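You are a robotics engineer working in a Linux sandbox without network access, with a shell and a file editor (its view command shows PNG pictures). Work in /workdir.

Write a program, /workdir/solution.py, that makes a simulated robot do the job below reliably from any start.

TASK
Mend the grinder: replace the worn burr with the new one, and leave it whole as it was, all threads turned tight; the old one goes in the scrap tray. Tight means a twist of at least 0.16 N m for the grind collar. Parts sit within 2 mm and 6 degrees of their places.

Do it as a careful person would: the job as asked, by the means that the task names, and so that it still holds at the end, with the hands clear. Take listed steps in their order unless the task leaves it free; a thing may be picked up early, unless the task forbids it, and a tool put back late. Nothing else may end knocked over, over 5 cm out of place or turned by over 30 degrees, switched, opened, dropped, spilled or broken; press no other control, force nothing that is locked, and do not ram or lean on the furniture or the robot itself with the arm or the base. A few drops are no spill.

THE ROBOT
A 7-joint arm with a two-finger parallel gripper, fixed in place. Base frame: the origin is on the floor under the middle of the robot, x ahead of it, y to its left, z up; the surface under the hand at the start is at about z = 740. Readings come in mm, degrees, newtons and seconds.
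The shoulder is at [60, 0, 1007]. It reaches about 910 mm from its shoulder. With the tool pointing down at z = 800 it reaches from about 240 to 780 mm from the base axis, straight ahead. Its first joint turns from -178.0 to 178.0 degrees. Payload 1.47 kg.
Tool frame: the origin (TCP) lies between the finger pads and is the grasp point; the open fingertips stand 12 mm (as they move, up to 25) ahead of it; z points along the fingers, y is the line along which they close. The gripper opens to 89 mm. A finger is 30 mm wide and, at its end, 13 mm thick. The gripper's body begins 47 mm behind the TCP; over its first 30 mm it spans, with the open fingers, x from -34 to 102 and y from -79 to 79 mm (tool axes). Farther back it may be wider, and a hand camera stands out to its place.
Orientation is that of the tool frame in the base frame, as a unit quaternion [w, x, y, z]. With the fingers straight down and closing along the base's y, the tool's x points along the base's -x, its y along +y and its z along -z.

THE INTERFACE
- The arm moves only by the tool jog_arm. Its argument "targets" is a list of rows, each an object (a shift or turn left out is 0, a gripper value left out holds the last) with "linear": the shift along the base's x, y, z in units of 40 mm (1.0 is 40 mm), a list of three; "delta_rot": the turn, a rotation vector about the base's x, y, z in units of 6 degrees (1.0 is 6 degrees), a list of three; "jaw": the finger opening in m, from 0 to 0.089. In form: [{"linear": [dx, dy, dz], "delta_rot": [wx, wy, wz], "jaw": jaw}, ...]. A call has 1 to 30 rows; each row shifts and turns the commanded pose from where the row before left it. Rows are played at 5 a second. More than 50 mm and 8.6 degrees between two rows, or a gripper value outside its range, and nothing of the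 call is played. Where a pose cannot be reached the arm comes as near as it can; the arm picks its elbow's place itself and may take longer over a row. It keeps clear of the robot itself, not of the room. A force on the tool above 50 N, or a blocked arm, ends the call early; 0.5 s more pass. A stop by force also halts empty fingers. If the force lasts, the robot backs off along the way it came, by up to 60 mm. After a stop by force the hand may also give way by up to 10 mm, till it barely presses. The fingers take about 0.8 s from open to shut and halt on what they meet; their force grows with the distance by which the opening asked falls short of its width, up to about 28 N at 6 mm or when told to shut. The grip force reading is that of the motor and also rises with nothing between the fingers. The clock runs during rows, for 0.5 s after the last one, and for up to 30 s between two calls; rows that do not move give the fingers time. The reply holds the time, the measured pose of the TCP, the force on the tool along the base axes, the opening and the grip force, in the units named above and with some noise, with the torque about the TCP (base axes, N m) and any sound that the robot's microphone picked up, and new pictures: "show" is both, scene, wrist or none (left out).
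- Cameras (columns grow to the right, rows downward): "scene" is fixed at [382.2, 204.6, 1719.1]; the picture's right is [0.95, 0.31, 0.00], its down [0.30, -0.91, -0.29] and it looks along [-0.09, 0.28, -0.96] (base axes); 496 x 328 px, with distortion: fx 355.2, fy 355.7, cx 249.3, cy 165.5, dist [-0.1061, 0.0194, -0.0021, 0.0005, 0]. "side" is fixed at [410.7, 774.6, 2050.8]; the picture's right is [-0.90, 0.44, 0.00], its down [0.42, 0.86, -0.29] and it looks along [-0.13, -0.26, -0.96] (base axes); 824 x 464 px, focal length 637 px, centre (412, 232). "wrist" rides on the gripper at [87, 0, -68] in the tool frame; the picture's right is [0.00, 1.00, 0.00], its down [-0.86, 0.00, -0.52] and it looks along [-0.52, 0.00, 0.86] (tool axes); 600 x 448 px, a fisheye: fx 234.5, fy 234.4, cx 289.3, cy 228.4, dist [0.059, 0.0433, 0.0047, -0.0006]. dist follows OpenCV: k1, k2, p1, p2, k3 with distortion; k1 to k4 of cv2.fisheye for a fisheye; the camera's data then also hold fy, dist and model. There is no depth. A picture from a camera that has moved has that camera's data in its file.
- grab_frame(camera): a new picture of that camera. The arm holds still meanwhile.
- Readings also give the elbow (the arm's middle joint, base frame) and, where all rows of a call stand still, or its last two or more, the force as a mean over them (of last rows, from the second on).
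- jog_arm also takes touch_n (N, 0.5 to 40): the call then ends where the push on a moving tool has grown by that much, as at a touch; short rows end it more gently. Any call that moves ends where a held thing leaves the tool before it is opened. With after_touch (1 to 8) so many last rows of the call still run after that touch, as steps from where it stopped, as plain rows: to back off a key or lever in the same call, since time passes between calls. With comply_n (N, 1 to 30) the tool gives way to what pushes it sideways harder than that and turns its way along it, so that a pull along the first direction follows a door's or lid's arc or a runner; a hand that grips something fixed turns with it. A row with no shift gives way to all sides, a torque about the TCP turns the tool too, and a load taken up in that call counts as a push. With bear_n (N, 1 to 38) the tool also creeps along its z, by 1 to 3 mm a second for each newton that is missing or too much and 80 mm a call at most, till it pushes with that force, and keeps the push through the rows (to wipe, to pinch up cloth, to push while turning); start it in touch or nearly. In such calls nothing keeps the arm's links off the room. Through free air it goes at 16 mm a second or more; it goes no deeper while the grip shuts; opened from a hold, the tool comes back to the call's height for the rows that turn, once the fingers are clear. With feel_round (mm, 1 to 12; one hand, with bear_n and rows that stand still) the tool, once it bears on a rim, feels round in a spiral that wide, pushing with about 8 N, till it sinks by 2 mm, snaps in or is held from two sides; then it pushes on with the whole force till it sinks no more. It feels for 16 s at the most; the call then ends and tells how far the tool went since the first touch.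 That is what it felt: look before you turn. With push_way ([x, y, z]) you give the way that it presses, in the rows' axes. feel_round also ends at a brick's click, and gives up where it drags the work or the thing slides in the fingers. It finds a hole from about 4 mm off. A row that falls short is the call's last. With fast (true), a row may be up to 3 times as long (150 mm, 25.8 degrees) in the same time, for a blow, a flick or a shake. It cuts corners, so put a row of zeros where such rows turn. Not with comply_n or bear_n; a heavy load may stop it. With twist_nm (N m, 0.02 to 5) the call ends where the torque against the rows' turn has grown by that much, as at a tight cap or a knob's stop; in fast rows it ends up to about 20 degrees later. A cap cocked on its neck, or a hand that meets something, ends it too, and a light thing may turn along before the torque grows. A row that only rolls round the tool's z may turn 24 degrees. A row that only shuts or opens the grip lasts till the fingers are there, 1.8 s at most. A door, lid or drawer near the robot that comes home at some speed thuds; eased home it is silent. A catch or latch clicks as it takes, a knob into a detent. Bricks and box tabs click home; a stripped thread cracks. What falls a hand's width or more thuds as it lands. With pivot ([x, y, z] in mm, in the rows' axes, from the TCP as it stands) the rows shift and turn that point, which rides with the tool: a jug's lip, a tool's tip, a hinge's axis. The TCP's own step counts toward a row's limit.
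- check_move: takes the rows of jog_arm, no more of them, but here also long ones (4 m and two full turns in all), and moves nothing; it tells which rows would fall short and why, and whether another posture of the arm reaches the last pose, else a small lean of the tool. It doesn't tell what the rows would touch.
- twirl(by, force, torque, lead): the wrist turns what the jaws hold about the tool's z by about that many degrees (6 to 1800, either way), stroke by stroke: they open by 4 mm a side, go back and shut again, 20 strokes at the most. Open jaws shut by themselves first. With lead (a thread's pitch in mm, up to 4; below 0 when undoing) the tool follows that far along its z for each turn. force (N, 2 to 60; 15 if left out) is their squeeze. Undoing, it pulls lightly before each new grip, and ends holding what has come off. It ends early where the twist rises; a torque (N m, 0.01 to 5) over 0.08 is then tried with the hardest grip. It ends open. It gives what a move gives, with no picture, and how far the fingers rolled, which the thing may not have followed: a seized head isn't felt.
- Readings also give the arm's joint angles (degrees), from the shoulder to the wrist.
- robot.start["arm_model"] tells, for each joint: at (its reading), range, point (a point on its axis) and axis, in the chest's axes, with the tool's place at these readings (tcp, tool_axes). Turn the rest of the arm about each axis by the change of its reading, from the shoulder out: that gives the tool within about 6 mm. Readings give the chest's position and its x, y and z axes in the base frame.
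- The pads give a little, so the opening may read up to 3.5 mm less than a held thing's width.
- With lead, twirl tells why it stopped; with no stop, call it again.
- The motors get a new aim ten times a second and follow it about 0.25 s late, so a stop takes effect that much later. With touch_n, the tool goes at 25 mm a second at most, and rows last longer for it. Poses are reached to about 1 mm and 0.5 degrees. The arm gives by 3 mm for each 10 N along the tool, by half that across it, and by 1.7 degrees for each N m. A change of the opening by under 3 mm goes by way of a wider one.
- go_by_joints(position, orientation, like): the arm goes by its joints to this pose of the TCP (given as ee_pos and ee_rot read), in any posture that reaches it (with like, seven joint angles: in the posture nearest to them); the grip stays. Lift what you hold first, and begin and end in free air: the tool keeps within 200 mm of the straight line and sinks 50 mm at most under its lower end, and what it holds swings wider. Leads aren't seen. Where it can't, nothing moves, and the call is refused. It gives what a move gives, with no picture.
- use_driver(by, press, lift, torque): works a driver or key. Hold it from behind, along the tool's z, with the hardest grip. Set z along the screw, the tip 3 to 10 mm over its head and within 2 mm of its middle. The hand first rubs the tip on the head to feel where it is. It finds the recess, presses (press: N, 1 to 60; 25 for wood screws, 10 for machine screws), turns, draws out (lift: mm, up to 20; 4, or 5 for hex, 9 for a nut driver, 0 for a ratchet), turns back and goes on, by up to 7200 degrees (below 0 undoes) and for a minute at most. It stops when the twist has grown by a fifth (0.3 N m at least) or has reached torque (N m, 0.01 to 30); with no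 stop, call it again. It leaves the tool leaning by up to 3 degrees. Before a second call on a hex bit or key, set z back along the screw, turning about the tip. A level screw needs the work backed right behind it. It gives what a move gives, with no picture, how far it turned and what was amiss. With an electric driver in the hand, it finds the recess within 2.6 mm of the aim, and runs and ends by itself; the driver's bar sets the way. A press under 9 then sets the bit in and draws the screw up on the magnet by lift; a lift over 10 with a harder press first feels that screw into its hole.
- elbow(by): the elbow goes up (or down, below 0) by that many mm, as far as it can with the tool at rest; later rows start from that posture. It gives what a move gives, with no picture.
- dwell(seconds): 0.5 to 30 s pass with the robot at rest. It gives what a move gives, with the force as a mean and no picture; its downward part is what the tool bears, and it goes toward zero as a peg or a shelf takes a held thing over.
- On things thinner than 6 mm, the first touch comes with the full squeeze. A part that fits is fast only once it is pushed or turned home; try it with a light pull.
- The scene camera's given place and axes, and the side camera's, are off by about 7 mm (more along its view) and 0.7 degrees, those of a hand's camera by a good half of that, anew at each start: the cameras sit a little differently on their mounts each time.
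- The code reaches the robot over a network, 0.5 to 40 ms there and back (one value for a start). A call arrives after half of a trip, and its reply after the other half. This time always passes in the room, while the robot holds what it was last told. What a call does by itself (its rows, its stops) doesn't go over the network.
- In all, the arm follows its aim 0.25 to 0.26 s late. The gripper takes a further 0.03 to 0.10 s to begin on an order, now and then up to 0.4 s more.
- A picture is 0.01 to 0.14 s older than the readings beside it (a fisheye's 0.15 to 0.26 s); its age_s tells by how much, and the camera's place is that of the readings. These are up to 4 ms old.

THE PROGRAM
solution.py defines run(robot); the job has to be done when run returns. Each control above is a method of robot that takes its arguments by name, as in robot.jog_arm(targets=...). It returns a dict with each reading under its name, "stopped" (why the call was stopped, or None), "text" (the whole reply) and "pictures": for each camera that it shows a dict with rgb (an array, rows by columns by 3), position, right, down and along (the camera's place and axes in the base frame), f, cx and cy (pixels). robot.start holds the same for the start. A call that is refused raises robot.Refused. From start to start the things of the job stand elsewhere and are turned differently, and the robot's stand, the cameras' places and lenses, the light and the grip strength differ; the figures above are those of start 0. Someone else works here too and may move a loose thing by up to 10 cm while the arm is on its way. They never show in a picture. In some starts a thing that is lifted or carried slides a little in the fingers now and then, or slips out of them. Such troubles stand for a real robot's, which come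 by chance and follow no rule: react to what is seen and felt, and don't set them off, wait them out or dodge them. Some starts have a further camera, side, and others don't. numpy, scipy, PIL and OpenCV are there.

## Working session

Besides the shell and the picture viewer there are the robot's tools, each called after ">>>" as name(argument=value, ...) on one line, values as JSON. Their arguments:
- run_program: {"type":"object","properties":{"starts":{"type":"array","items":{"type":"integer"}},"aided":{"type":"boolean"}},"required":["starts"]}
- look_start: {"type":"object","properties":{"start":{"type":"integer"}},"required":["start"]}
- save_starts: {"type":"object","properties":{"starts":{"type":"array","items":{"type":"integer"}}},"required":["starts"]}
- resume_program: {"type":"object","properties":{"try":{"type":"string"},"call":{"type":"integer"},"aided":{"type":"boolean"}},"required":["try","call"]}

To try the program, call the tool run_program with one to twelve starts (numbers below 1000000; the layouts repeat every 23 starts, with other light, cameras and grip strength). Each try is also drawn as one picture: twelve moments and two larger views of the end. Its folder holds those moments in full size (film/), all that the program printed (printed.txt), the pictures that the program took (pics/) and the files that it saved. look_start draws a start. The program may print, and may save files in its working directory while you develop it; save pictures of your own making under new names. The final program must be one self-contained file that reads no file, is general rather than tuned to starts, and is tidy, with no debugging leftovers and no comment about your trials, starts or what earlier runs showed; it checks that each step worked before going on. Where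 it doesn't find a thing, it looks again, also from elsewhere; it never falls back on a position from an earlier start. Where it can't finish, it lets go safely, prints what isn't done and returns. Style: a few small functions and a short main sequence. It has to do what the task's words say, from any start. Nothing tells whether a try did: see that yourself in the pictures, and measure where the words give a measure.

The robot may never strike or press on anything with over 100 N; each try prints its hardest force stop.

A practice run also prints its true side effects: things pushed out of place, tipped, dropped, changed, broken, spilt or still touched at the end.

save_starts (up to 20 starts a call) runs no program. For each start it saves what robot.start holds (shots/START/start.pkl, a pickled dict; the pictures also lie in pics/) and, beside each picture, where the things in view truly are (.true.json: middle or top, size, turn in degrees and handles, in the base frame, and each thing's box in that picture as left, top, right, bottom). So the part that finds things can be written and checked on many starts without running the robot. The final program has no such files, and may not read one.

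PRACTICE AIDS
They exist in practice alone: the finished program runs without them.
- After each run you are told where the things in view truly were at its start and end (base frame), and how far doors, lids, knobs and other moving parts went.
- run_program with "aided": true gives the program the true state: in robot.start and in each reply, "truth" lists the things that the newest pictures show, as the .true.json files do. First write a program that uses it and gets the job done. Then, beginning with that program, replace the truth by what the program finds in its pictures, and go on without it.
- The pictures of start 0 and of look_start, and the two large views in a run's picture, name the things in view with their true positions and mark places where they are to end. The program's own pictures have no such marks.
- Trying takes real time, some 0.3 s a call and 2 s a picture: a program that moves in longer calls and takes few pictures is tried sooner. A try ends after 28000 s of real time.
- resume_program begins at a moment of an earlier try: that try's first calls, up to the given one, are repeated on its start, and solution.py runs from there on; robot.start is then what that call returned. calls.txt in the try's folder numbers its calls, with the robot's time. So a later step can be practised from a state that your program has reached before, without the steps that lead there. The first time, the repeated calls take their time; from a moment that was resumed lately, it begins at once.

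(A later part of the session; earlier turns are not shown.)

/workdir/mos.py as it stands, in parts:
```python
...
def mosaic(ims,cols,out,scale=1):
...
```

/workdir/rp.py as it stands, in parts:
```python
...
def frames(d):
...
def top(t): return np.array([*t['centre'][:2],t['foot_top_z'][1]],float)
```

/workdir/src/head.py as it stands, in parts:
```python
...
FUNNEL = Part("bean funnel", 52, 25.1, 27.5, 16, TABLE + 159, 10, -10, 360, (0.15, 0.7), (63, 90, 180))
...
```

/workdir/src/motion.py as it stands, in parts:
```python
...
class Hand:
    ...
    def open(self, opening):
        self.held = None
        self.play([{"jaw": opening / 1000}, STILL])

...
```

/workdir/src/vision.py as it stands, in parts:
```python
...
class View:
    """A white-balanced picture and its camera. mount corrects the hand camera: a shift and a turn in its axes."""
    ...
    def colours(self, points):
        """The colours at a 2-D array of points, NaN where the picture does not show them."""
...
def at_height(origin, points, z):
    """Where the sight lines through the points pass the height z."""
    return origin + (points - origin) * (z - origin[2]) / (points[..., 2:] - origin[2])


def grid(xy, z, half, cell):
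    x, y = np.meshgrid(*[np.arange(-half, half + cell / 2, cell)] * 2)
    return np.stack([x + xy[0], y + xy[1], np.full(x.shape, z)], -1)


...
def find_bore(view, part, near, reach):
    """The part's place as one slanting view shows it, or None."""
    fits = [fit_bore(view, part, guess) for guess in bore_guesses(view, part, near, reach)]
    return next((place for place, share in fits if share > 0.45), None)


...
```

```bash
cd /workdir; cat src/job.py
```

```text
# ---------------------------------------------------------------- finding things

def pulled_in(place, limit):
    """The level position of the place, brought within that distance of the shoulder."""
    return SHOULDER + (place[:2] - SHOULDER) * min(1, limit / apart(place, SHOULDER))


def opening_for(part):
    return 2 * part.radius + 20


def grip_pose(part, place, yaw, pitch):
    """The pose that has the pads on the part's axis, with the fingertips as low as when they point down."""
    pads = place + UP * (part.grip - 16 + 15 * abs(np.sin(np.radians(pitch))))
    return pose_for(pads, (0, 0, 16), yaw, pitch)


class Bench:
    """Knows where things are, and looks for them."""

    def __init__(self, robot):
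        self.robot, self.hand = robot, Hand(robot)
        self.mount = np.zeros(6)
        self.axis = self.map = self.tray = None
        self.places = {}
        self.facing = {}  # each part's turn from the way it sits in the grinder
        self.slots = 0.0

    def on_grinder(self, part):
        return part in self.places and self.places[part][2] > HOLDER_TOP - 8

    def safe_height(self):
        """The TCP's height at which the fingers, and what they hold, pass over everything."""
        top = max([HOLDER_TOP] + [place[2] for place in self.places.values()])
        held = self.hand.held
        return top + (held.height + held.grip + 14 if held else 52)

    def travel(self, pose):
        """Goes over the pose, or to it if it is high enough."""
        hand, height = self.hand, self.safe_height()
        if hand.aim[2] < height - 3:
            hand.move(z=height, step=30)
        if apart(hand.aim, pose) > 2 or abs(hand.aim[3:] - pose[3:]).max() > 1 or pose[2] > hand.aim[2]:
            require(hand.move(pose, z=max(height, pose[2]), step=30), "the hand's way is blocked or out of reach")

    def can_go(self, pose):
        return self.hand.can_reach(np.r_[pose[:2], self.safe_height(), pose[3:]], pose)

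    def picture(self):
        self.hand.play([STILL] * 2)
        return {**self.robot.grab_frame(camera="wrist")["pictures"]["wrist"], "tcp": self.hand.pose[:3]}

    def look_down_on(self, place):
        """A view with the camera straight over the place, or as near to it as the arm reaches."""
        over = np.r_[pulled_in(place, 760), self.safe_height()]
        poses = (pose_for(over, (CAMERA_REACH, 0, 0), easy_yaw(over) + turn) for turn in (0, 45, -45, 90, -90))
        pose = next((pose for pose in poses if self.hand.can_reach(pose)), None)
        if pose is not None:
            self.travel(pose)
        return View(self.picture(), self.mount)

    def pictures_round(self, place, height, turns, offset=0):
        pictures = []
        for turn in turns:
            pose = pose_for(np.r_[place[:2], height], (offset, 0, 0), easy_yaw(place) + turn)
            pose[:2] = pulled_in(pose, 620 if height > 1000 else 690)
            self.travel(pose)
            pictures.append(self.picture())
        return pictures

    def find_grinder(self):
        """Finds the funnel in the first pictures, or else in new ones from other places."""
        home = np.r_[pulled_in(self.hand.pose, 500) - SHOULDER, 0]
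        views = [View(picture) for picture in self.robot.start["pictures"].values()]
        for swing in (0, -30, 30, -60, 60):
            if any(self.learn_grinder(guess) for guess in funnel_guesses(views)):
                return
            lookout = SHOULDER + Rotation.from_euler("z", swing, degrees=True).apply(home)[:2]
            views = [View(picture) for picture in self.pictures_round(lookout, TABLE + 340, (-70, 70))]
            views.append(View(self.robot.grab_frame(camera="scene")["pictures"]["scene"]))
        raise Trouble("the grinder is not to be seen")

    def learn_grinder(self, guess):
        """If the funnel is near the guess, learns from its rim where the grinder is and how the hand camera sits."""
        high = []
        for turn, reach in ((0, 45), (-110, 25), (110, 25)):
            high += self.pictures_round(guess, TABLE + 310, [turn])
            seen = find_bore(View(high[-1]), FUNNEL, guess, reach)
            if seen is None:
                return False
            guess = at_height(View(high[-1]).origin, seen, FUNNEL.seat)
        low = self.pictures_round(guess, FUNNEL.seat + 40, (110, 0, -110))
        over = self.pictures_round(guess, FUNNEL.seat + 50, (-60, 60), CAMERA_REACH)
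        self.mount, self.axis = calibrate(high + low + over, guess)
        for part in (FUNNEL, COLLAR, RETAINER, WORN_BURR):
            self.places[part], self.facing[part] = np.r_[self.axis[:2], part.seat], 0.0
        self.survey(high)
        return True

    def survey(self, pictures=None):
        pictures = pictures or self.pictures_round(self.axis, TABLE + 310, (-110, 0, 110))
        views = [View(picture, self.mount) for picture in pictures]
        self.map = TableMap(views, self.axis)
        trays = [find_tray(view, self.axis, 450)[0] for view in views]
        self.tray = next((tray for tray in trays if tray is not None), self.tray)

    def lookouts(self, part):
        """Where to look for a part: where it was, then at each thing on the table that is not accounted for."""
        near = self.places.get(part, self.axis)
        if part in self.places:
            yield near
            self.survey()
        done = [place for other, place in self.places.items() if other is not part] + [self.axis]
        for thing in sorted(self.map.things, key=lambda thing: apart(thing, near)):
            if apart(thing, near) < 380 and min(apart(thing, place) for place in done) > 50:
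                done.append(thing)
                yield thing
        yield self.axis
        self.survey()

    def sightings(self, part):
        """Places where views from straight above seem to show the part."""
        for near in self.lookouts(part):
            view = self.look_down_on(near)
            searches = [(np.r_[self.axis[:2], part.seat + rise], 14) for rise in (0, 12) if apart(near, self.axis) < 50]
            for search in searches + [(np.r_[near[:2], TABLE + part.height], 130)]:
                place = find_face(view, part, *search)
                if place is not None and apart(place, view.origin) > 5:
                    view = self.look_down_on(place)
                    place = find_face(view, part, np.r_[place[:2], search[0][2]], 12)
                if place is not None and (search[0][2] > HOLDER_TOP or apart(place, self.axis) > 45):
                    if part is NEW_BURR:
                        self.facing[part] = bright_pair(view, place - 14 * UP, np.linspace(21, 22.6, 5))[0] - self.slots
                    yield at_height(view.origin, place, search[0][2])

    def find(self, part, turn=0):
        """Hovers over the part, takes its exact place from a second view and gives the pose to grip it in."""
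        for place in self.sightings(part):
            self.places[part] = place
            if self.on_grinder(part):
                pose = grip_pose(part, place, easy_yaw(place) + turn, 0)
            else:
                wanted = nearest_turn(easy_yaw(self.axis) + self.facing[part], easy_yaw(place), part.symmetry)
                pose = self.roomiest(lambda yaw, pitch: grip_pose(part, place, yaw, pitch), opening_for(part), part, wanted)
            self.hand.open(opening_for(part))
            self.travel(pose)
            self.hand.move(pose, z=pose[2] + 75, step=20) and self.hand.move(pose, z=pose[2] + 45, touch_n=6)
            place = cross_sight(View(self.picture(), self.mount), part, place)
            if place is not None:
                self.places[part] = place
                return grip_pose(part, place, *pose[3:5])
        raise Trouble(f"the {part.name} is not to be found")

    def look_at_tray(self):
        """Finds the tray afresh; tells whether something lies in it."""
        for attempt in range(6):
            if self.tray is None or attempt == 3:
                self.survey()
            if self.tray is not None:
                view = self.look_down_on(self.tray)
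                self.tray, whole, filled = find_tray(view, self.tray, 200)
                if whole and apart(pulled_in(self.tray, 760), view.origin) < 30:
                    return filled > 150
        raise Trouble("the scrap tray is not to be found")

    def find_slots(self):
        view = self.look_down_on(self.axis)
        self.slots, contrast = bright_pair(view, np.r_[self.axis[:2], HOLDER_TOP], np.linspace(19, 20.5, 5))
        require(contrast > 15, "the burr holder's slots do not show")

    def room(self, pose, opening, part):
        """The least distance between the hand at this pose and the things about it, other than the part."""
        points = pose[:3] + attitude(pose).apply(hand_outline(opening))
        posts = [(place, other.radius) for other, place in self.places.items() if other is not part]
        posts += [(np.r_[self.axis[:2], HOLDER_TOP], 32), (np.r_[self.axis[:2], HOLDER_TOP - 15], 48)]
        if self.tray is not None and apart(pose, self.tray) > 45:
            posts.append((self.tray, 72))
        gaps = [np.maximum(apart(points, top) - radius, points[:, 2] - top[2]) for top, radius in posts]
        return np.min(gaps + [self.map.tall_distance(points) + 0.25 * (points[:, 2] - TABLE)])

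    def roomiest(self, pose_at, opening, part, wanted_yaw):
        """Of the poses pose_at(yaw, pitch), a reachable one with room about it, near to the wanted yaw."""
        easy = easy_yaw(pose_at(wanted_yaw, 0))
        yaws = [yaw for yaw in wanted_yaw + np.arange(-300, 301, 15) if abs(yaw - easy) < 150]
        poses = [pose_at(yaw, pitch) for yaw in yaws for pitch in (0, 8, -8, 16, -16)]
        poses.sort(key=lambda pose: abs(pose[3] - wanted_yaw) / 40 + abs(pose[4]) / 2 - min(self.room(pose, opening, part), 22))
        pose = next(filter(self.can_go, poses), None)
        require(pose is not None, f"the place for the {part.name} is out of reach")
        return pose

    def free_spots(self):
        """Places that were bare, the best first: near the grinder, but not near the table's front edge."""
        points = self.map.points[::12, ::12]
        free = (self.map.room[::12, ::12] > 65) & (apart(points, self.axis) > 125) & (apart(points, SHOULDER) < 670)
        for place, gap in [(place, 95) for place in self.places.values()] + [(self.tray, 135)]:
            free &= place is None or apart(points, place) > gap
        return sorted(points[free], key=lambda spot: apart(spot, self.axis) + max(0, apart(self.axis, SHOULDER) - apart(spot, SHOULDER)))

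    def parking_place(self, part):
        for spot in self.free_spots()[:25]:
            place = spot + UP * part.height
            pose = grip_pose(part, place, easy_yaw(self.axis), 0)
            if self.room(pose, opening_for(part), part) > 25 and self.can_go(pose) and is_bare(self.look_down_on(spot), spot):
                return place
        raise Trouble(f"there is no free place for the {part.name}")


# ---------------------------------------------------------------- the job

class Mender(Bench):
    """Handles the parts."""

    carried = None  # the part that was last lifted, until it is let go
    offset = pitch = None  # its place in tool axes, and the hand's pitch at which it is upright

    def grasp(self, part, pose):
        hand = self.hand
        require(hand.move(pose, z=pose[2] + 2, step=5, touch_n=6), f"something is in the way of the {part.name}")
        hand.centre_on(pose)
        hand.close_on(part)
        self.offset = attitude(hand.pose).inv().apply(self.places[part] - hand.pose[:3]) * (1, 0, 1)
        self.pitch = pose[4]

    def lift(self, part, pose):
        hand = self.hand
        self.grasp(part, pose)
        if part is COLLAR and self.on_grinder(part):
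            self.unscrew()
        self.carried = part
        self.facing[part] -= hand.pose[3]
        del self.places[part]
        if not hand.move(z=hand.aim[2] + 26, step=5, loaded=True, touch_n=15):
            self.release(opening_for(part))
            raise Trouble(f"the {part.name} is stuck")

    def release(self, opening):
        hand, pose = self.hand, self.hand.pose
        self.places[self.carried] = pose[:3] + attitude(pose).apply(self.offset)
        self.facing[self.carried] += pose[3]
        self.carried = None
        hand.open(opening)
        hand.move(z=hand.aim[2] + 30, step=8)

    def put_down(self, place, opening):
        """Lowers the held part at the place until it stands, and lets go."""
        hand, part = self.hand, self.carried
        pose = self.roomiest(lambda yaw, pitch: pose_for(place, self.offset, yaw, self.pitch + pitch), opening, part, hand.aim[3])
        self.travel(pose)
        hand.move(pose, z=pose[2] + 35, step=30)
        hand.move(pose, z=pose[2] + 12, step=5, touch_n=4) and hand.move(pose, z=pose[2] - 8, step=3, touch_n=3)
        require(hand.pose[2] < pose[2] + 16, f"something is under the {part.name}")
        self.release(opening)

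    def insert(self):
        """Lowers the held part into the grinder the way round that it sat, and lets go."""
        hand, part = self.hand, self.carried
        easy, turn = easy_yaw(self.axis), THREAD_TURN * (part is COLLAR) - self.facing[part]
        yaw = np.clip(nearest_turn(turn, easy, part.symmetry), easy - 155, easy + 155)
        pose = pose_for(np.r_[self.axis[:2], part.seat + THREAD_RISE * THREAD_TURN * (part is COLLAR)], self.offset, yaw, self.pitch)
        above = pose + np.r_[UP, 0, 0, 0] * (part.entry + 4)
        self.travel(pose)
        for attempt in range(3):
            if hand.move(above, step=5, touch_n=4):
                hand.centre_on(above)
                hand.move(pose, z=pose[2] - 4, step=2.5, touch_n=4)
            if hand.pose[2] < pose[2] + 2.2:
                return self.release(opening_for(part))
            hand.move(z=hand.aim[2] + 8, step=4)
        raise Trouble(f"the {part.name} does not go in")

    def regrip(self, yaw, z):
        """Takes a fresh hold of the collar at that yaw."""
        hand = self.hand
        if abs(hand.aim[3] - yaw) > 10:
            hand.open(2 * COLLAR.radius + 12)
            hand.move(yaw=yaw, turn=22)
            hand.centre_on(np.r_[self.axis[:2], z, yaw, 0, 0])
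            hand.close_on(COLLAR)

    def turn_collar(self, by, turn, twist):
        """Turns the gripped collar, following its thread. Tells whether it went all the way."""
        hand, before = self.hand, self.hand.aim
        done = hand.move(z=before[2] + THREAD_RISE * by, yaw=before[3] + by, turn=turn, rest=2, loaded=True, twist_nm=twist)
        self.facing[COLLAR] += hand.aim[3] - before[3]
        return done

    def unscrew(self):
        """Turns the collar until a light pull finds it free."""
        hand, height = self.hand, self.hand.aim[2]
        for stroke in range(1, 8):
            self.regrip(easy_yaw(self.axis) - 140, height)
            require(self.turn_collar(280, 12, 0.9), "the grind collar will not turn")
            height = hand.aim[2]
            if stroke * 280 > THREAD_TURN and hand.move(z=height + 10, step=2.5, loaded=True, touch_n=8):
                return
        raise Trouble("the grind collar does not come off")

    def tighten(self):
        hand, start = self.hand, easy_yaw(self.axis) + 140
        self.grasp(COLLAR, self.find(COLLAR, 140))
        for half_stroke in range(16):
            if hand.aim[3] < start - 200:
                self.regrip(start, hand.aim[2])
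            if not self.turn_collar(-135, 6, 0.15) or hand.reply["torque"][2] > 0.13:
                break
        for nudge in range(14):
            if hand.reply["torque"][2] > TIGHT:
                break
            self.turn_collar(-2.5, 6, 0.3)
        twist = hand.reply["torque"][2]
        hand.open(opening_for(COLLAR))
        require(twist > TIGHT, "the grind collar does not get tight")

    def let_go(self):
        """Frees the hand after a trouble, and raises it."""
        hand = self.hand
        if self.carried and hand.held:
            with suppress(Trouble):
                self.put_down(self.parking_place(self.carried), opening_for(self.carried))
        if self.carried:
            self.release(opening_for(self.carried))
        elif hand.reply["width"] > 20:
            hand.open(min(89, hand.reply["width"] + 12))
        hand.move(z=max(hand.aim[2], self.safe_height()), step=10, touch_n=15)

    # Each of these steps looks at how things stand, so it can be tried again after a trouble.

    def take_off(self, part):
        place = self.parking_place(part)
        pose = self.find(part, -140 if part is COLLAR else 0)
        if self.on_grinder(part):
            self.lift(part, pose)
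            self.put_down(place, opening_for(part))
            self.find(part)
        require(not self.on_grinder(part), f"the {part.name} is still on the grinder")

    def scrap_worn_burr(self):
        if not self.look_at_tray():
            self.lift(WORN_BURR, self.find(WORN_BURR))
            self.look_at_tray()
            self.put_down(np.r_[self.tray[:2], TRAY_FLOOR + WORN_BURR.height], 46)
            require(self.look_at_tray(), "the worn burr is not in the tray")
        del self.places[WORN_BURR]

    def put_on(self, part):
        self.lift(part, self.find(part, -140 if part is COLLAR else 0))
        self.insert()
        if part is COLLAR:
            self.tighten()
        self.find(part)
        error = self.places[part] - np.r_[self.axis[:2], part.seat]
        require(np.linalg.norm(error) < 1.9, f"the {part.name} does not sit right")

    def insist(self, step, *arguments):
        for attempts_left in range(5, -1, -1):
            try:
                return step(*arguments)
            except Trouble:
                self.let_go()
                if not attempts_left:
                    raise


def run(robot):
    mender = Mender(robot)
    steps = [("find the grinder", mender.find_grinder),
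             ("find the new burr", mender.find, NEW_BURR),
             *[(f"take off the {part.name}", mender.take_off, part) for part in (FUNNEL, COLLAR, RETAINER)],
             ("scrap the worn burr", mender.scrap_worn_burr),
             ("find the slots for the burr", mender.find_slots),
             *[(f"put on the {part.name}", mender.put_on, part) for part in (NEW_BURR, RETAINER, COLLAR, FUNNEL)]]
    for number, (_, *step) in enumerate(steps):
        try:
            mender.insist(*step)
        except Trouble as trouble:
            print(f"Stopped, as {trouble}. Not done: {', '.join(name for name, *_ in steps[number:])}.")
            return
    mender.hand.move(z=TABLE + 260)
    print("The grinder is mended.")
```

```bash
cd /workdir; cat src/ins.py src/dbg.py src/x2.py; cat rp.py t17.py rep.py slips.py; ls runs | tail -30
```

```text
def instrument():
    import functools
    np.set_printoptions(suppress=True, precision=1, linewidth=200)
    def true(part):
        t = TRUTH.get(part.name)
        return None if t is None else (np.array([*t['centre'][:2], t['foot_top_z'][1]]), t['yaw'], t['tilt'], t['call'])
    def wrap(name):
        fn = getattr(Mender, name)
        def call(self, *a, **k):
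            label = name + ' ' + ' '.join(x.name for x in a if isinstance(x, Part))
            log('>>', label, self.carried.name if self.carried else '')
            try:
                r = fn(self, *a, **k)
            except Trouble as t:
                if not getattr(t, 'said', 0): log('!! TROUBLE in', label, ':', t); t.said = 1
                raise
            if name == 'find':
                t = true(a[0]); p = self.places[a[0]]
                log('== found', a[0].name, p, 'err', None if t is None else (p - t[0], 'yaw', t[1], 'tilt', t[2], 'call', t[3]), 'facing', round(self.facing[a[0]], 1), 'pose', r[3:5])
            if name == 'learn_grinder' and r:
                t = true(FUNNEL); log('== axis', self.axis, None if t is None else self.axis - t[0], self.mount); log('== mount', np.r_[self.mount, self.axis].round(3).tolist())
            if name == 'look_at_tray': log('== tray', self.tray, r)
            if name == 'find_slots': log('== slots', self.slots)
            return r
        setattr(Mender, name, call)
    for n in 'learn_grinder survey find look_at_tray find_slots lift parking_place put_down insert unscrew tighten let_go take_off scrap_worn_burr put_on release'.split(): wrap(n)
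    def wrapf(name):
        fn = globals()[name]
        def call(*a):
            r = fn(*a); log('   ..', name, *[x.name if isinstance(x, Part) else x for x in a[1:]], '->', r); return r
        globals()[name] = call
    for n in 'find_face cross_sight is_bare'.split(): wrapf(n)
    move0 = Hand.move
    def move(self, goal=None, **k):
        r = move0(self, goal, **k)
        if k.get('step') == 2.5 and k.get('touch_n') == 4 and self.pose[2] > goal[2] + 2.2: log('== blocked', self.held.name.split()[1], round(self.pose[2] - goal[2], 1))
        return r
    Hand.move = move
    open0 = Hand.open
    def open_(self, o):
        if self.held is COLLAR and self.reply['torque'][2] > 0.12: log('== twist', self.reply['torque'][2])
        return open0(self, o)
    Hand.open = open_


# ---------------------------------------------------------------- practice wrapper
import json as _json, time as _time, traceback as _tb
_LOG = None
TRUTH = {}
def log(*a):
    print(*a, file=_LOG); _LOG.flush()
class Spy:
    def __init__(s, robot):
        s._r, s.start, s.Refused, s.n = robot, robot.start, robot.Refused, 0
        s._truth(robot.start)
    def _truth(s, r):
        if r.get('pictures') and r.get('truth'):
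            for t in r['truth']:
                if 'centre' in t: TRUTH[t['name']] = dict(t, call=s.n)
            with open('truth.jsonl', 'a') as f:
                f.write(_json.dumps(dict(call=s.n, pos=r.get('ee_pos'), rot=r.get('ee_rot'), width=r.get('width'), truth=r['truth'])) + '\n')
    def __getattr__(s, name):
        fn = getattr(s._r, name)
        def call(**kw):
            s.n += 1
            r = fn(**kw); s._truth(r)
            opts = {k: v for k, v in kw.items() if k != 'targets'}
            head = f"#{s.n} {name} n={len(kw.get('targets', []))} {opts if opts else ''}"
            if name == 'jog_arm':
                w, x, y, z = r['ee_rot']
                a = (Rotation.from_quat([x, y, z, w]) * POINTING_DOWN.inv()).as_euler('ZYX', degrees=True)
                head += f" t={r['clock']:.1f} p={r['ee_pos']} a={a.round(1).tolist()} j7={r['joint angles'][6]} F={r.get('mean force', r['ft_force'])} T={r['torque']} w={r['width']} {(r['stopped'] or '')[:60]}"
            log(head)
            known = ('clock', 'ee_pos', 'ee_rot', 'ft_force', 'torque', 'width', 'grip_force', 'joint angles', 'elbow', 'chest', 'joints allow', 'mean force', 'stopped')
            for l in r.get('text', '').split('\n'):
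                if l and not l.startswith(known): log('      |', l[:300])
            return r
        return call
_run = run
def run(robot):
    global _LOG
    _LOG = open('log.txt', 'w'); t0 = _time.process_time()
    try:
        if 'instrument' in globals(): instrument()
        _run(Spy(robot))
    except Exception:
        log(_tb.format_exc()); print('CRASH', _tb.format_exc()[-400:])
    log('cpu', round(_time.process_time() - t0, 1))

def run(robot):
    np.set_printoptions(suppress=True, precision=1)
    m = Mender(robot); h = m.hand; m.axis = np.array([220, 530, 899.]); m.mount = np.array([-0.4, 0.8, 5.5, 0.1, -0.1, -0.4])
    log('== mount', np.r_[m.mount, m.axis].tolist())
    h.move(z=900); robot.grab_frame(camera='scene')
    work = np.array([330., 385, TABLE]); yaw = easy_yaw(work) + 20
    def shots(part, tag):
        c = np.array(TRUTH[part.name]['centre'], float); m.look_down_on(c); log('SHOT', robot.n, part.name, tag, TRUTH[part.name]); return np.array(TRUTH[part.name]['centre'], float)
    spots = {NEW_BURR: (430, 400), RETAINER: (52, 445), COLLAR: (85, 535), FUNNEL: (159, 410)}
    for part in (NEW_BURR, RETAINER, COLLAR, FUNNEL):
        try:
            for k in range(4):
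                c = shots(part, k); t = TRUTH[part.name]; lying = 45 < t['tilt'] < 135
                h1, h2 = (part.radius, part.height / 2) if lying else (part.height / 2, part.radius)
                y = yaw if k else easy_yaw(c) + (90 if part is FUNNEL else 0)
                c[2] = TABLE + h1
                u2 = Rotation.from_euler('z', y, degrees=True).apply([-1, 0, 0])
                shift = 8 * (part is FUNNEL) * (UP, u2, -UP, -u2)[k]
                pose = np.r_[c + shift + UP * max(0, 29 - h1 - shift[2]) + u2 * np.clip(25 - h2, 0, 12), y, -25, 0]
                h.open(opening_for(part) + 6); m.travel(pose); h.move(pose, z=pose[2] + 45, step=20)
                ok = h.move(pose, step=5, touch_n=6); h.play([{'jaw': 0}, STILL, STILL]); w = h.reply['width']
                off = attitude(h.pose).inv().apply(c - h.pose[:3]); h.held = part
                h.move(z=h.aim[2] + 26, step=5)
                put = pose_for(work + UP * h2, off, yaw, 65)
                m.travel(put); h.move(put, z=put[2] + 40, step=20); h.move(put, z=put[2] - 8, step=3, touch_n=3); dz = h.pose[2] - put[2]
                h.open(opening_for(part) + 6); h.move(z=h.aim[2] + 50, step=8); h.move(z=890)
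                robot.grab_frame(camera='scene'); t = TRUTH[part.name]
                print(part.name, k, ok, w, off, 'dz', round(dz, 1), '->', t['centre'], t['tilt'], t['yaw'])
            c = shots(part, 4); c[2] = TABLE + part.height
            pose = grip_pose(part, c, easy_yaw(c), 0); m.travel(pose); h.move(pose, z=pose[2] + 40); m.places[part] = c; m.facing[part] = 0; m.lift(part, pose)
            m.set_down(pose_for(np.r_[spots[part], TABLE + part.height], m.offset, easy_yaw(np.array(spots[part])), 0), opening_for(part))
        except Trouble as t:
            print('trouble', t); h.open(89); h.move(z=900)
"""replay helpers: frames(d) -> {call: picture}, with truth and the mount"""
import json, glob, re, ast, numpy as np
from camlib import load
def frames(d):
    out={}; calls=[]; last=None; mount=np.zeros(6); axis=None
    for l in open(d+'/log.txt'):
        if l.startswith('#') and 'jog_arm' in l: last=l
        if l.startswith('#') and 'grab_frame' in l and 'wrist' in l:
            calls.append((int(l.split()[0][1:]),np.r_[ast.literal_eval(re.search(r'p=(\[.*?\])',last)[1]),ast.literal_eval(re.search(r'a=(\[.*?\])',last)[1])]))
        if l.startswith('== mount'): v=np.array(ast.literal_eval(l[9:])); mount,axis=v[:6],v[6:]
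    fs=sorted(glob.glob(d+'/pics/*_wrist.png'),key=lambda f:int(f.split('/')[-1].split('_')[0]))[1:]
    tr={}
    try:
        for l in open(d+'/truth.jsonl'):
            j=json.loads(l); tr[j['call']]={t['name']:t for t in j['truth'] if 'centre' in t}
    except FileNotFoundError: pass
    class Lazy(dict):
        def __getitem__(s,n):
            f,p=dict.__getitem__(s,n); c=load(f); c['file']=f; c['tcp']=p[:3]; c['pose']=p; c['truth']=tr.get(n,{}); return c
    return Lazy({n:(f,p) for (n,p),f in zip(calls,fs)}),mount,axis
def top(t): return np.array([*t['centre'][:2],t['foot_top_z'][1]],float)
exec(open('src/head.py').read()+open('src/vision.py').read())
from rp import *; from mos import mosaic; import time
np.set_printoptions(suppress=True,linewidth=200,precision=1)
ims=[]
def draw(v,part,M):
    im=np.nan_to_num(v.colours(grid(M.middle,M.middle[2],50,.5))).clip(0,255).astype(np.uint8)[...,::-1].copy()
    o=at_height(v.origin,M.middle+rims(part,M.tilt,M.bearing),M.middle[2])-M.middle
    cv2.polylines(im,[cv2.convexHull(np.int32(o[:,:2]*2+100))],True,(0,255,0)); cv2.putText(im,'%s %.2f %d'%(part.name.split()[0],M.score,M.tilt),(2,14),0,.45,(255,255,255)); ims.append(im)
def test(d,part,after,before,show=2):
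    F,m,ax=frames(d); R=[]; t=None
    for n in F:
        if n>after and F[n]['truth'].get(part.name): t=F[n]['truth'][part.name]; break
    for n in F:
        if after<n<before and F[n]['pose'][2]<1000:
            v=View(F[n],m); t0=time.time(); M=match_outline(v,part,v.origin,55); R.append((M.score,n,v,M))
    R.sort(key=lambda r:-r[0]); print(d,part.name,t and (t['centre'],t['tilt'],t['yaw']),len(R),round(time.time()-t0,2))
    for s,n,v,M in R[:5]: print('   ',n,round(s,2),M.middle,M.tilt,M.bearing,'cam off',round(apart(v.origin,M.middle)))
    for s,n,v,M in R[:show]: draw(v,part,M)
if __name__=='__main__':
    test('runs/021_start12',WORN_BURR,242,320); test('runs/021_start29',FUNNEL,71,141); test('runs/018_start1',NEW_BURR,264,325); test('runs/020_start0',NEW_BURR,20,26,1); test('runs/021_start29',NEW_BURR,71,141,3); test('runs/018_start12',COLLAR,143,216,2)
    mosaic(ims,6,'v/a.png')
"""compact report on a batch of runs: python3 rep.py 018"""
import sys,glob,re,json,numpy as np
np.set_printoptions(suppress=True,precision=1,linewidth=200)
for b in sys.argv[1:]:
  for d in sorted(glob.glob(f'runs/{b}_*'),key=lambda s:int(s.split('start')[1])):
    L=open(d+'/log.txt').read().split('\n'); o=[]; cur=''; ctx=''; call=0; tries=0
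    for l in L:
        if l.startswith('#'): call=int(l.split()[0][1:])
        if l.startswith('>>'):
            ctx=l[3:].strip()
            if ctx.startswith('survey') and call>45: o.append(f'survey@{call}')
        if l.startswith('== axis'): o.append('ax'+re.findall(r'\[.*?\]',l)[1] if 'None' not in l else 'ax?')
        if l.startswith('!!'): o.append(f'\n     !!{call} '+l[14:].replace('the ',''))
        if 'passed its limit' in l and l.startswith('#'): o.append(f'FORCE@{call}')
        if 'heard' in l: o.append(l.split('heard:')[1].strip()+f'@{call}')
        if 'out of reach' in l and 'TROUBLE' not in l and '| ' in l and 'row' not in l[:14]: o.append(f'reach@{call}')
        if ctx.startswith('insert') and 'n=2 ' in l and 'touch' not in l: pass
        if l.startswith('== blocked'): o.append(l[3:]+f'@{call}')
        if l.startswith('   .. is_bare') and 'False' in l: o.append(f'notbare@{call}')
        if l.startswith('   .. cross_sight') and l.endswith('None'): o.append(f'nocross@{call}')
        if l.startswith('== twist'): o.append(l[3:])
        if l.startswith('== found') and 'array' in l:
            e=np.array(eval(re.search(r'array\((\[.*?\])\)',l)[1]))
            if np.abs(e).max()>1.35: o.append(f'err {l.split()[3]}{e}@{call}')
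        if l.startswith('Traceback'): o.append('CRASH')
    print(d[5:],f'calls {call}',*o,'|',open(d+'/printed.txt').read().strip()[:60].replace('The grinder is mended.','OK'))
"""each slip: where the hand was, and where the part went"""
import sys,glob,re,json,numpy as np
for b in sys.argv[1:]:
  for d in sorted(glob.glob(f'runs/{b}_*'),key=lambda s:int(s.split('start')[1])):
    T=[json.loads(l) for l in open(d+'/truth.jsonl')] if glob.glob(d+'/truth.jsonl') else []; jogs=[]; t0=0
    for l in open(d+'/log.txt'):
        if l.startswith('#') and 'jog_arm' in l: jogs.append(l)
        if l.startswith('== axis'): ax=re.search(r'\[(.*?)\]',l)[1].split()[:2]
        g=re.search(r'TROUBLE in (\w+).*the (\w+ \w+) slipped',l)
        if g:
            n=int(jogs[-1].split()[0][1:]); P=[re.search(r'p=(\[.*?\])',j)[1] for j in jogs[-2:]]
            t=next(((j['call'],t['centre'],t['tilt']) for j in T if j['call']>n for t in j['truth'] if t['name']==g[2]),None)
            print(d[5:],n,g[1],g[2],'axis',*ax,'from',P[0],'to',P[1],'lands',t)
016_start15
016_start18
016_start19
016_start21
016_start24
016_start26
016_start4
016_start6
016_start9
017_start0
018_start1
018_start12
018_start15
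018_start17
018_start18
018_start4
019_start0
020_start0
021_start1
021_start12
021_start16
021_start22
021_start29
021_start32
021_start33
021_start36
021_start37
021_start42
021_start44
021_start48
```

```bash
cd /workdir; python3 slips.py 014 015 016 018 021; python3 rep.py 021
```

```text
021_start1 calls 490 ax[0.2 0.  0. ] twist 0.27 blocked funnel 6.6@467 | OK
021_start12 calls 601 ax[0.1 0.  0. ] 
     !!242 look_at_tray  : worn burr slipped out of fingers survey@253 survey@310 
     !!319 find worn burr : worn burr is not to be found survey@329 survey@386 
     !!395 find worn burr : worn burr is not to be found survey@405 survey@458 
     !!467 find worn burr : worn burr is not to be found survey@477 survey@530 
     !!539 find worn burr : worn burr is not to be found survey@549 survey@590 
     !!599 find worn burr : worn burr is not to be found | Stopped, as the worn burr is not to be found. Not done: scra
021_start16 calls 107 reach@36 
     !!36 learn_grinder  : hand's way is blocked or out of reach reach@51 reach@66 reach@75 reach@90 reach@105 | Stopped, as the hand's way is blocked or out of reach. Not d
021_start22 calls 426 ax[0.1 0.  0. ] twist 0.27 | OK
021_start29 calls 419 ax[ 0.1 -0.1  0. ] 
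     !!71 put_down  : bean funnel slipped out of fingers survey@83 survey@132 
     !!141 find bean funnel : bean funnel is not to be found survey@152 survey@201 
     !!210 find bean funnel : bean funnel is not to be found survey@221 survey@270 
     !!279 find bean funnel : bean funnel is not to be found survey@290 survey@339 
     !!348 find bean funnel : bean funnel is not to be found survey@359 survey@408 
     !!417 find bean funnel : bean funnel is not to be found | Stopped, as the bean funnel is not to be found. Not done: ta
021_start32 calls 450 ax[0.2 0.  0. ] twist 0.29 | OK
021_start33 calls 433 ax[0.  0.2 0. ] twist 0.29 | OK
021_start36 calls 187 ax[0.3 0.  0. ] nocross@39 
     !!175 parking_place burr retainer : there is no free place for burr retainer 
     !!177 parking_place burr retainer : there is no free place for burr retainer 
     !!179 parking_place burr retainer : there is no free place for burr retainer 
     !!181 parking_place burr retainer : there is no free place for burr retainer 
     !!183 parking_place burr retainer : there is no free place for burr retainer 
     !!185 parking_place burr retainer : there is no free place for burr retainer | Stopped, as there is no free place for the burr retainer. No
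021_start37 calls 638 ax[ 0.2 -0.2  0. ] twist 0.27 blocked funnel 4.7@463 blocked funnel 4.6@467 blocked funnel 4.6@472 
     !!473 insert  : bean funnel does not go in thud@508 
     !!508 insert  : bean funnel slipped out of fingers survey@515 blocked funnel 7.6@563 blocked funnel 7.8@570 blocked funnel 7.6@578 
     !!579 insert  : bean funnel does not go in | OK
021_start42 calls 626 ax[-0.  0.  0.] 
     !!144 lift grind collar : grind collar slipped out of fingers twist 0.27 blocked funnel 14.8@559 blocked funnel 14.6@565 
     !!566 insert  : bean funnel does not go in | OK
021_start44 calls 488 ax[0.2 0.1 0. ] nocross@83 survey@83 twist 0.29 | OK
021_start48 calls 622 ax[0.1 0.  0. ] err burr[ 1.1 -0.9  3. ]@39 nocross@59 survey@59 err burr[ 0.7 -0.9  3. ]@342 blocked burr 3.1@356 blocked burr 3.1@361 blocked burr 4.6@368 
     !!369 insert  : new burr does not go in err burr[ 1.4 -0.5  0. ]@399 blocked burr 8.7@416 twist 0.27 | OKTraceback (most recent call last):
  File "/workdir/slips.py", line 6, in <module>
    for l in open(d+'/log.txt'):
             ~~~~^^^^^^^^^^^^^^
FileNotFoundError: [Errno 2] No such file or directory: 'runs/014_start0/log.txt'
```

View /workdir/start0/pics/000_wrist.png

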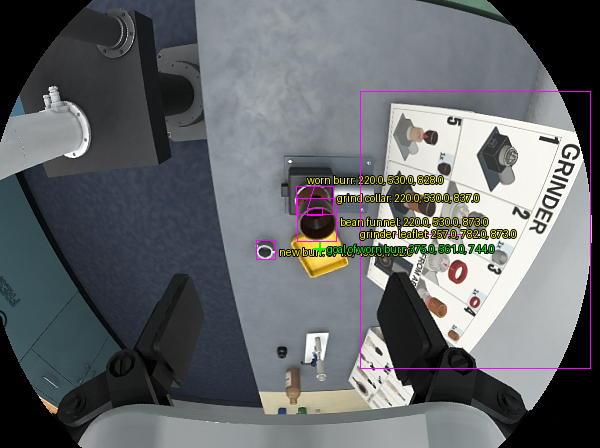

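```bash
cd /workdir; python3 slips.py 016 018 021; sed -n '/^#45[0-9] /,/^#48[0-9] /p' runs/021_start37/log.txt | cut -c1-210 | head -60
```

```text
018_start1 264 insert new burr axis 120.1 479.9 from [303.6, 313.4, 804.0] to [303.3, 314.1, 882.2] lands (271, [245.0, 352.0, 752.0], 180)
018_start12 143 park grind collar axis 170.2 480. from [170.7, 480.0, 894.7] to [108.9, 440.7, 893.9] lands (150, [22.0, 322.0, 19.0], 180)
021_start12 242 look_at_tray worn burr axis 170.1 480. from [170.5, 480.0, 880.9] to [325.7, 456.5, 879.3] lands (249, [269.0, 530.0, 759.0], 90)
021_start29 71 put_down bean funnel axis 270.1 479.9 from [431.3, 426.5, 913.4] to [434.1, 425.3, 818.3] lands (79, [462.0, 475.0, 767.0], 63)
021_start37 508 insert bean funnel axis 120.2 529.8 from [-42.1, 618.9, 914.1] to [85.2, 552.4, 913.9] lands (515, [-12.0, 602.0, 766.0], 0)
021_start42 144 lift grind collar axis 220. 480. from [220.5, 480.2, 860.2] to [219.5, 479.9, 885.9] lands (152, [220.0, 480.0, 842.0], 0)
#450 jog_arm n=2  t=500.8 p=[-41.2, 618.9, 828.4] a=[-96.6, -0.2, 0.1] j7=23.7 F=[0.1, 0.0, 0.04] T=[0.02, -0.02, -0.01] w=75.7 
#451 grab_frame n=0 {'camera': 'wrist'}
      | taken
   .. cross_sight bean funnel [-41.8 620.3 792. ] -> [-41.8 620.3 792. ]
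== found bean funnel [-41.8 620.3 792. ] err (array([ 0.2, -0.7,  0. ]), 'yaw', -4.0, 'tilt', 0, 'call', 451) facing 0.0 pose [-96.5   0. ]
>> lift bean funnel 
#452 jog_arm n=9 {'touch_n': 6} t=503.1 p=[-41.5, 619.8, 784.0] a=[-96.6, -0.2, 0.1] j7=23.7 F=[-0.2, 0.1, 0.0] T=[0.02, -0.02, 0.0] w=75.7 
#453 jog_arm n=1  t=503.9 p=[-42.1, 620.1, 782.9] a=[-96.6, -0.2, 0.3] j7=23.8 F=[-0.7, 0.9, -0.4] T=[0.0, -0.01, -0.01] w=75.7 
#454 jog_arm n=3  t=505.4 p=[-41.6, 619.9, 783.0] a=[-96.6, -0.1, 0.2] j7=23.8 F=[-0.1, -0.11, 0.3] T=[-0.01, 0.02, 0.01] w=55.1 
#455 jog_arm n=6 {'touch_n': 15} t=507.1 p=[-43.0, 620.3, 807.9] a=[-96.6, -0.2, 0.3] j7=23.5 F=[0.3, 0.5, 0.6] T=[0.02, -0.04, -0.01] w=55.1 
>> insert  bean funnel
#456 jog_arm n=4  t=508.4 p=[-42.9, 618.5, 912.1] a=[-96.6, -0.1, 0.1] j7=22.2 F=[0.6, 0.3, -1.4] T=[-0.01, 0.0, 0.0] w=55.1 
#457 jog_arm n=7  t=510.3 p=[119.2, 530.9, 911.9] a=[-96.5, 0.1, 0.1] j7=3.9 F=[-0.6, -0.6, -0.5] T=[0.01, -0.03, -0.01] w=55.0 
#458 jog_arm n=2 {'touch_n': 4} t=511.2 p=[120.1, 531.0, 903.0] a=[-96.6, 0.0, 0.2] j7=4.0 F=[1.3, -0.1, -0.7] T=[-0.02, -0.01, 0.0] w=55.0 
#459 jog_arm n=1  t=511.9 p=[119.6, 529.9, 903.5] a=[-96.6, 0.1, 0.1] j7=4.0 F=[-0.4, -0.8, -0.1] T=[-0.03, 0.01, -0.01] w=55.0 
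#460 jog_arm n=1  t=512.7 p=[119.6, 529.9, 903.3] a=[-96.6, 0.1, 0.1] j7=4.0 F=[0.3, -0.1, -0.3] T=[0.02, -0.02, 0.01] w=55.0 
#461 jog_arm n=1  t=513.4 p=[120.7, 529.4, 904.5] a=[-96.6, 0.1, 0.1] j7=3.9 F=[0.3, -0.2, -0.6] T=[0.0, -0.01, 0.01] w=55.0 
#462 jog_arm n=1  t=514.1 p=[120.5, 529.4, 904.3] a=[-96.6, 0.1, 0.1] j7=3.9 F=[0.5, -0.2, -0.5] T=[0.01, 0.0, -0.02] w=55.0 
#463 jog_arm n=8 {'touch_n': 4} t=516.0 p=[120.5, 528.8, 894.7] a=[-96.6, 0.2, 0.2] j7=4.1 F=[0.2, 0.4, 0.4] T=[0.04, 0.04, 0.0] w=55.0 stopped in row 7: the force on the tool changed by as much a
== blocked funnel 4.7
#464 jog_arm n=2  t=516.9 p=[120.5, 529.0, 902.0] a=[-96.6, 0.1, 0.1] j7=4.0 F=[-0.4, 0.4, -0.2] T=[-0.02, 0.0, 0.02] w=55.0 
#465 jog_arm n=1 {'touch_n': 4} t=517.6 p=[119.3, 529.9, 903.5] a=[-96.6, 0.1, 0.1] j7=4.1 F=[0.2, -0.1, -0.7] T=[0.04, -0.02, 0.04] w=55.0 
#466 jog_arm n=1  t=518.4 p=[120.3, 529.2, 903.5] a=[-96.6, 0.1, 0.1] j7=4.0 F=[0.1, -0.7, -0.9] T=[-0.01, -0.04, 0.02] w=55.0 
#467 jog_arm n=8 {'touch_n': 4} t=520.2 p=[120.3, 529.7, 894.6] a=[-96.6, 0.1, 0.1] j7=4.2 F=[0.5, -1.2, 0.1] T=[-0.03, -0.03, 0.01] w=55.0 stopped in row 7: the force on the tool changed by as much a
== blocked funnel 4.6
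#468 jog_arm n=2  t=521.1 p=[120.2, 529.6, 903.1] a=[-96.6, 0.1, 0.1] j7=4.0 F=[-0.2, 0.4, -1.2] T=[0.0, 0.01, 0.02] w=55.0 
#469 jog_arm n=1 {'touch_n': 4} t=521.8 p=[119.9, 528.9, 903.9] a=[-96.6, -0.1, -0.6] j7=3.4 F=[-0.8, 0.9, -0.3] T=[0.02, 0.0, 0.04] w=55.0 
#470 jog_arm n=1  t=522.5 p=[120.7, 529.3, 904.7] a=[-96.6, -0.1, 0.1] j7=3.9 F=[-0.6, 0.1, -0.1] T=[0.01, -0.02, 0.04] w=55.0 
#471 jog_arm n=1  t=523.3 p=[120.3, 529.5, 903.9] a=[-96.6, 0.0, 0.2] j7=4.0 F=[-0.3, 0.9, 0.2] T=[0.02, 0.02, 0.02] w=55.0 
#472 jog_arm n=8 {'touch_n': 4} t=525.3 p=[120.5, 529.4, 894.6] a=[-96.6, 0.1, 0.1] j7=4.2 F=[-0.5, -0.3, -0.5] T=[0.09, 0.0, 0.0] w=55.0 stopped in row 7: the force on the tool changed by as much a
== blocked funnel 4.6
#473 jog_arm n=2  t=526.2 p=[119.6, 529.6, 902.0] a=[-96.6, 0.0, 0.2] j7=4.1 F=[0.2, -0.3, 0.0] T=[0.02, 0.01, -0.01] w=55.0 
!! TROUBLE in insert  : the bean funnel does not go in
>> let_go  bean funnel
>> parking_place bean funnel bean funnel
#474 check_move n=2 
      | every row is in reach
#475 check_move n=1 
      | every row is in reach
#476 jog_arm n=1  t=526.9 p=[119.6, 528.9, 913.0] a=[-96.6, 0.0, 0.2] j7=3.9 F=[-0.2, -0.3, -0.8] T=[0.04, 0.0, 0.01] w=55.0 
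#477 jog_arm n=5  t=528.4 p=[-28.2, 534.5, 911.7] a=[-80.8, -0.2, -0.0] j7=6.2 F=[-0.4, -0.7, 0.6] T=[0.01, 0.0, 0.0] w=55.0 
#478 jog_arm n=2  t=529.3 p=[-28.3, 534.4, 911.7] a=[-80.8, -0.2, -0.0] j7=6.2 F=[0.14, -0.29, -0.61] T=[0.02, -0.01, -0.03] w=55.0 
#479 grab_frame n=0 {'camera': 'wrist'}
      | taken
   .. is_bare [-41.8 619.8 740. ] -> True
>> put_down  bean funnel
#480 check_move n=2 
```

```bash
cd /workdir; cat mos.py; grep -n -E "find_face|cross_sight|== found" runs/021_start48/log.txt | head -12 | cut -c1-220; cat > t18.py <<'E'
exec(open('src/head.py').read()+open('src/vision.py').read())
from rp import *; from mos import mosaic
np.set_printoptions(suppress=True,linewidth=200,precision=1)
F,m,ax=frames('runs/021_start48'); ims=[]
for n in F:
    if 28<n<42:
        p=F[n]; t=p['truth'].get('new burr'); v=View(p,m)
        if t is None: continue
        print(n,top(t),v.origin,t['tilt'])
        im=np.nan_to_num(v.colours(grid(top(t),top(t)[2],32,.2))).clip(0,255).astype(np.uint8)[...,::-1].copy(); cv2.circle(im,(160,160),76,(0,255,0)); ims.append(im)
mosaic(ims,3,'v/a.png')
E
python3 t18.py
```

```text
import cv2,numpy as np,sys,pickle
def mosaic(ims,cols,out,scale=1):
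    h=max(i.shape[0] for i in ims); w=max(i.shape[1] for i in ims)
    rows=(len(ims)+cols-1)//cols
    M=np.zeros((rows*h,cols*w,3),np.uint8)
    for k,i in enumerate(ims):
        M[k//cols*h:k//cols*h+i.shape[0],k%cols*w:k%cols*w+i.shape[1]]=i
    if scale!=1: M=cv2.resize(M,None,fx=scale,fy=scale,interpolation=cv2.INTER_CUBIC if scale>1 else cv2.INTER_AREA)
    cv2.imwrite(out,M)
44:   .. find_face new burr [220.1 514.  764. ] 130 -> None
51:   .. find_face new burr [184.1 316.  764. ] 130 -> [184.1 312.2 758.2]
61:   .. cross_sight new burr [184.1 312.1 764. ] -> [184.1 312.1 767. ]
62:== found new burr [184.1 312.1 767. ] err (array([ 1.1, -0.9,  3. ]), 'yaw', 35.0, 'tilt', 0, 'call', 39) facing 34.1 pose [-256.3    0. ]
82:   .. find_face bean funnel [220.1 430.  899. ] 14 -> [221.  428.9 899.4]
89:   .. find_face bean funnel [221.  428.9 899. ] 12 -> [221.  429.  899.2]
97:   .. cross_sight bean funnel [221. 429. 899.] -> None
98:   .. find_face bean funnel [220.1 430.  911. ] 14 -> None
99:   .. find_face bean funnel [220.1 430.  792. ] 130 -> None
120:   .. find_face bean funnel [217.1 514.  792. ] 130 -> None
127:   .. find_face bean funnel [379.1 424.  792. ] 130 -> None
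134:   .. find_face bean funnel [400.1 478.  792. ] 130 -> None
32 [183. 313. 764.] [ 184.   308.8 1010.1] 0
39 [183. 313. 764.] [202.4 234.7 881.5] 0
```

```bash
cd /workdir; grep -E "== mount" runs/021_start*/log.txt | cut -c1-150; cat > t19.py <<'E'
exec(open('src/head.py').read()+open('src/vision.py').read())
from rp import *; from mos import mosaic; import sys
np.set_printoptions(suppress=True,linewidth=200,precision=1)
F,m,ax=frames(sys.argv[1]); ims=[]
for n in list(F)[:8]:
    p=F[n]; v=View(p,m); s=find_bore(v,FUNNEL,ax,3); v0=View(p); s0=find_bore(v0,FUNNEL,ax,22)
    print(n,p['pose'],None if s is None else (s-ax, at_height(v.origin,s,ax[2])-ax),None if s0 is None else s0-ax)
    im=np.nan_to_num(v.colours(grid(ax,ax[2],35,.25))).clip(0,255).astype(np.uint8)[...,::-1].copy(); cv2.circle(im,(140,140),100,(0,255,0)); ims.append(im)
mosaic(ims,4,'v/a.png')
E
python3 t19.py runs/021_start48
```

```text
runs/021_start1/log.txt:== mount [-0.039, 4.945, -3.332, 0.489, -0.252, 0.428, 120.192, 480.014, 899.0]
runs/021_start12/log.txt:== mount [3.192, -4.975, -3.638, 0.265, 0.069, -0.22, 170.106, 480.015, 899.0]
runs/021_start22/log.txt:== mount [0.876, 2.327, 3.373, 0.298, -0.45, -0.044, 220.121, 530.02, 899.0]
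runs/021_start29/log.txt:== mount [-2.23, 2.73, -1.092, 0.435, -0.115, 0.371, 270.101, 479.864, 899.0]
runs/021_start32/log.txt:== mount [-1.052, -2.582, -0.603, 0.805, -0.331, -0.132, 170.23, 530.031, 899.0]
runs/021_start33/log.txt:== mount [-0.078, 1.774, -4.044, 0.017, -0.279, 0.014, 170.027, 530.167, 899.0]
runs/021_start36/log.txt:== mount [1.661, 1.103, -0.958, 0.205, 0.074, -0.194, 220.311, 630.019, 899.0]
runs/021_start37/log.txt:== mount [-6.771, -1.662, -0.132, 0.38, 0.03, -0.303, 120.165, 529.803, 899.0]
runs/021_start42/log.txt:== mount [0.358, -6.533, -5.102, 0.172, -0.055, -0.039, 219.965, 480.04, 899.0]
runs/021_start44/log.txt:== mount [1.793, 3.315, 0.276, 0.306, -0.101, 0.388, 170.187, 530.101, 899.0]
runs/021_start48/log.txt:== mount [2.287, 0.023, 10.484, -0.148, 0.41, -0.98, 220.098, 430.006, 899.0]
3 [ 211.3  433.3 1049.7 -109.1    0.     0.2] (array([-0.3, -0.8, -2.3]), array([-0.1,  0.1,  0. ])) [0.  4.4 6.9]
6 [ 219.8  430.6 1048.7  139.8    0.     0.1] (array([-0.4,  0.3, -1.2]), array([-0.1, -0.1,  0. ])) [ 4.2 -1.8  8. ]
9 [ 223.2  430.8 1049.    -0.5    0.1   -0.3] (array([ 0.9, -0.1, -2.2]), array([ 0., -0.,  0.])) [-4.  -1.4  7.1]
12 [219.  428.7 939.1   0.    0.1   0.2] (array([ 0.4, -0. , -0.4]), array([ 0.1, -0. ,  0. ])) [-13.2  -1.2   2.9]
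15 [ 218.9  428.4  938.9 -110.1    0.     0.2] (array([-0.3, -0.3, -0.1]), array([-0.2, -0.3,  0. ])) [-0.4  1.   1.7]
18 [218.7 428.  938.9 139.7  -0.    0.3] (array([-0.5,  0.4, -0.2]), array([-0.4,  0.3,  0. ])) [-1.1  0.   1.4]
21 [ 133.3  412.9  948.2 -170.2    0.1   -0.1] (array([-0.5, -1.1,  0.7]), array([-0.5, -1.1,  0. ])) [ 2.7  0.9 -1.1]
24 [274.1 362.1 948.5 -50.3  -0.   -0.1] (array([1.3, 0.1, 0.1]), array([1.3, 0.1, 0. ])) None
```

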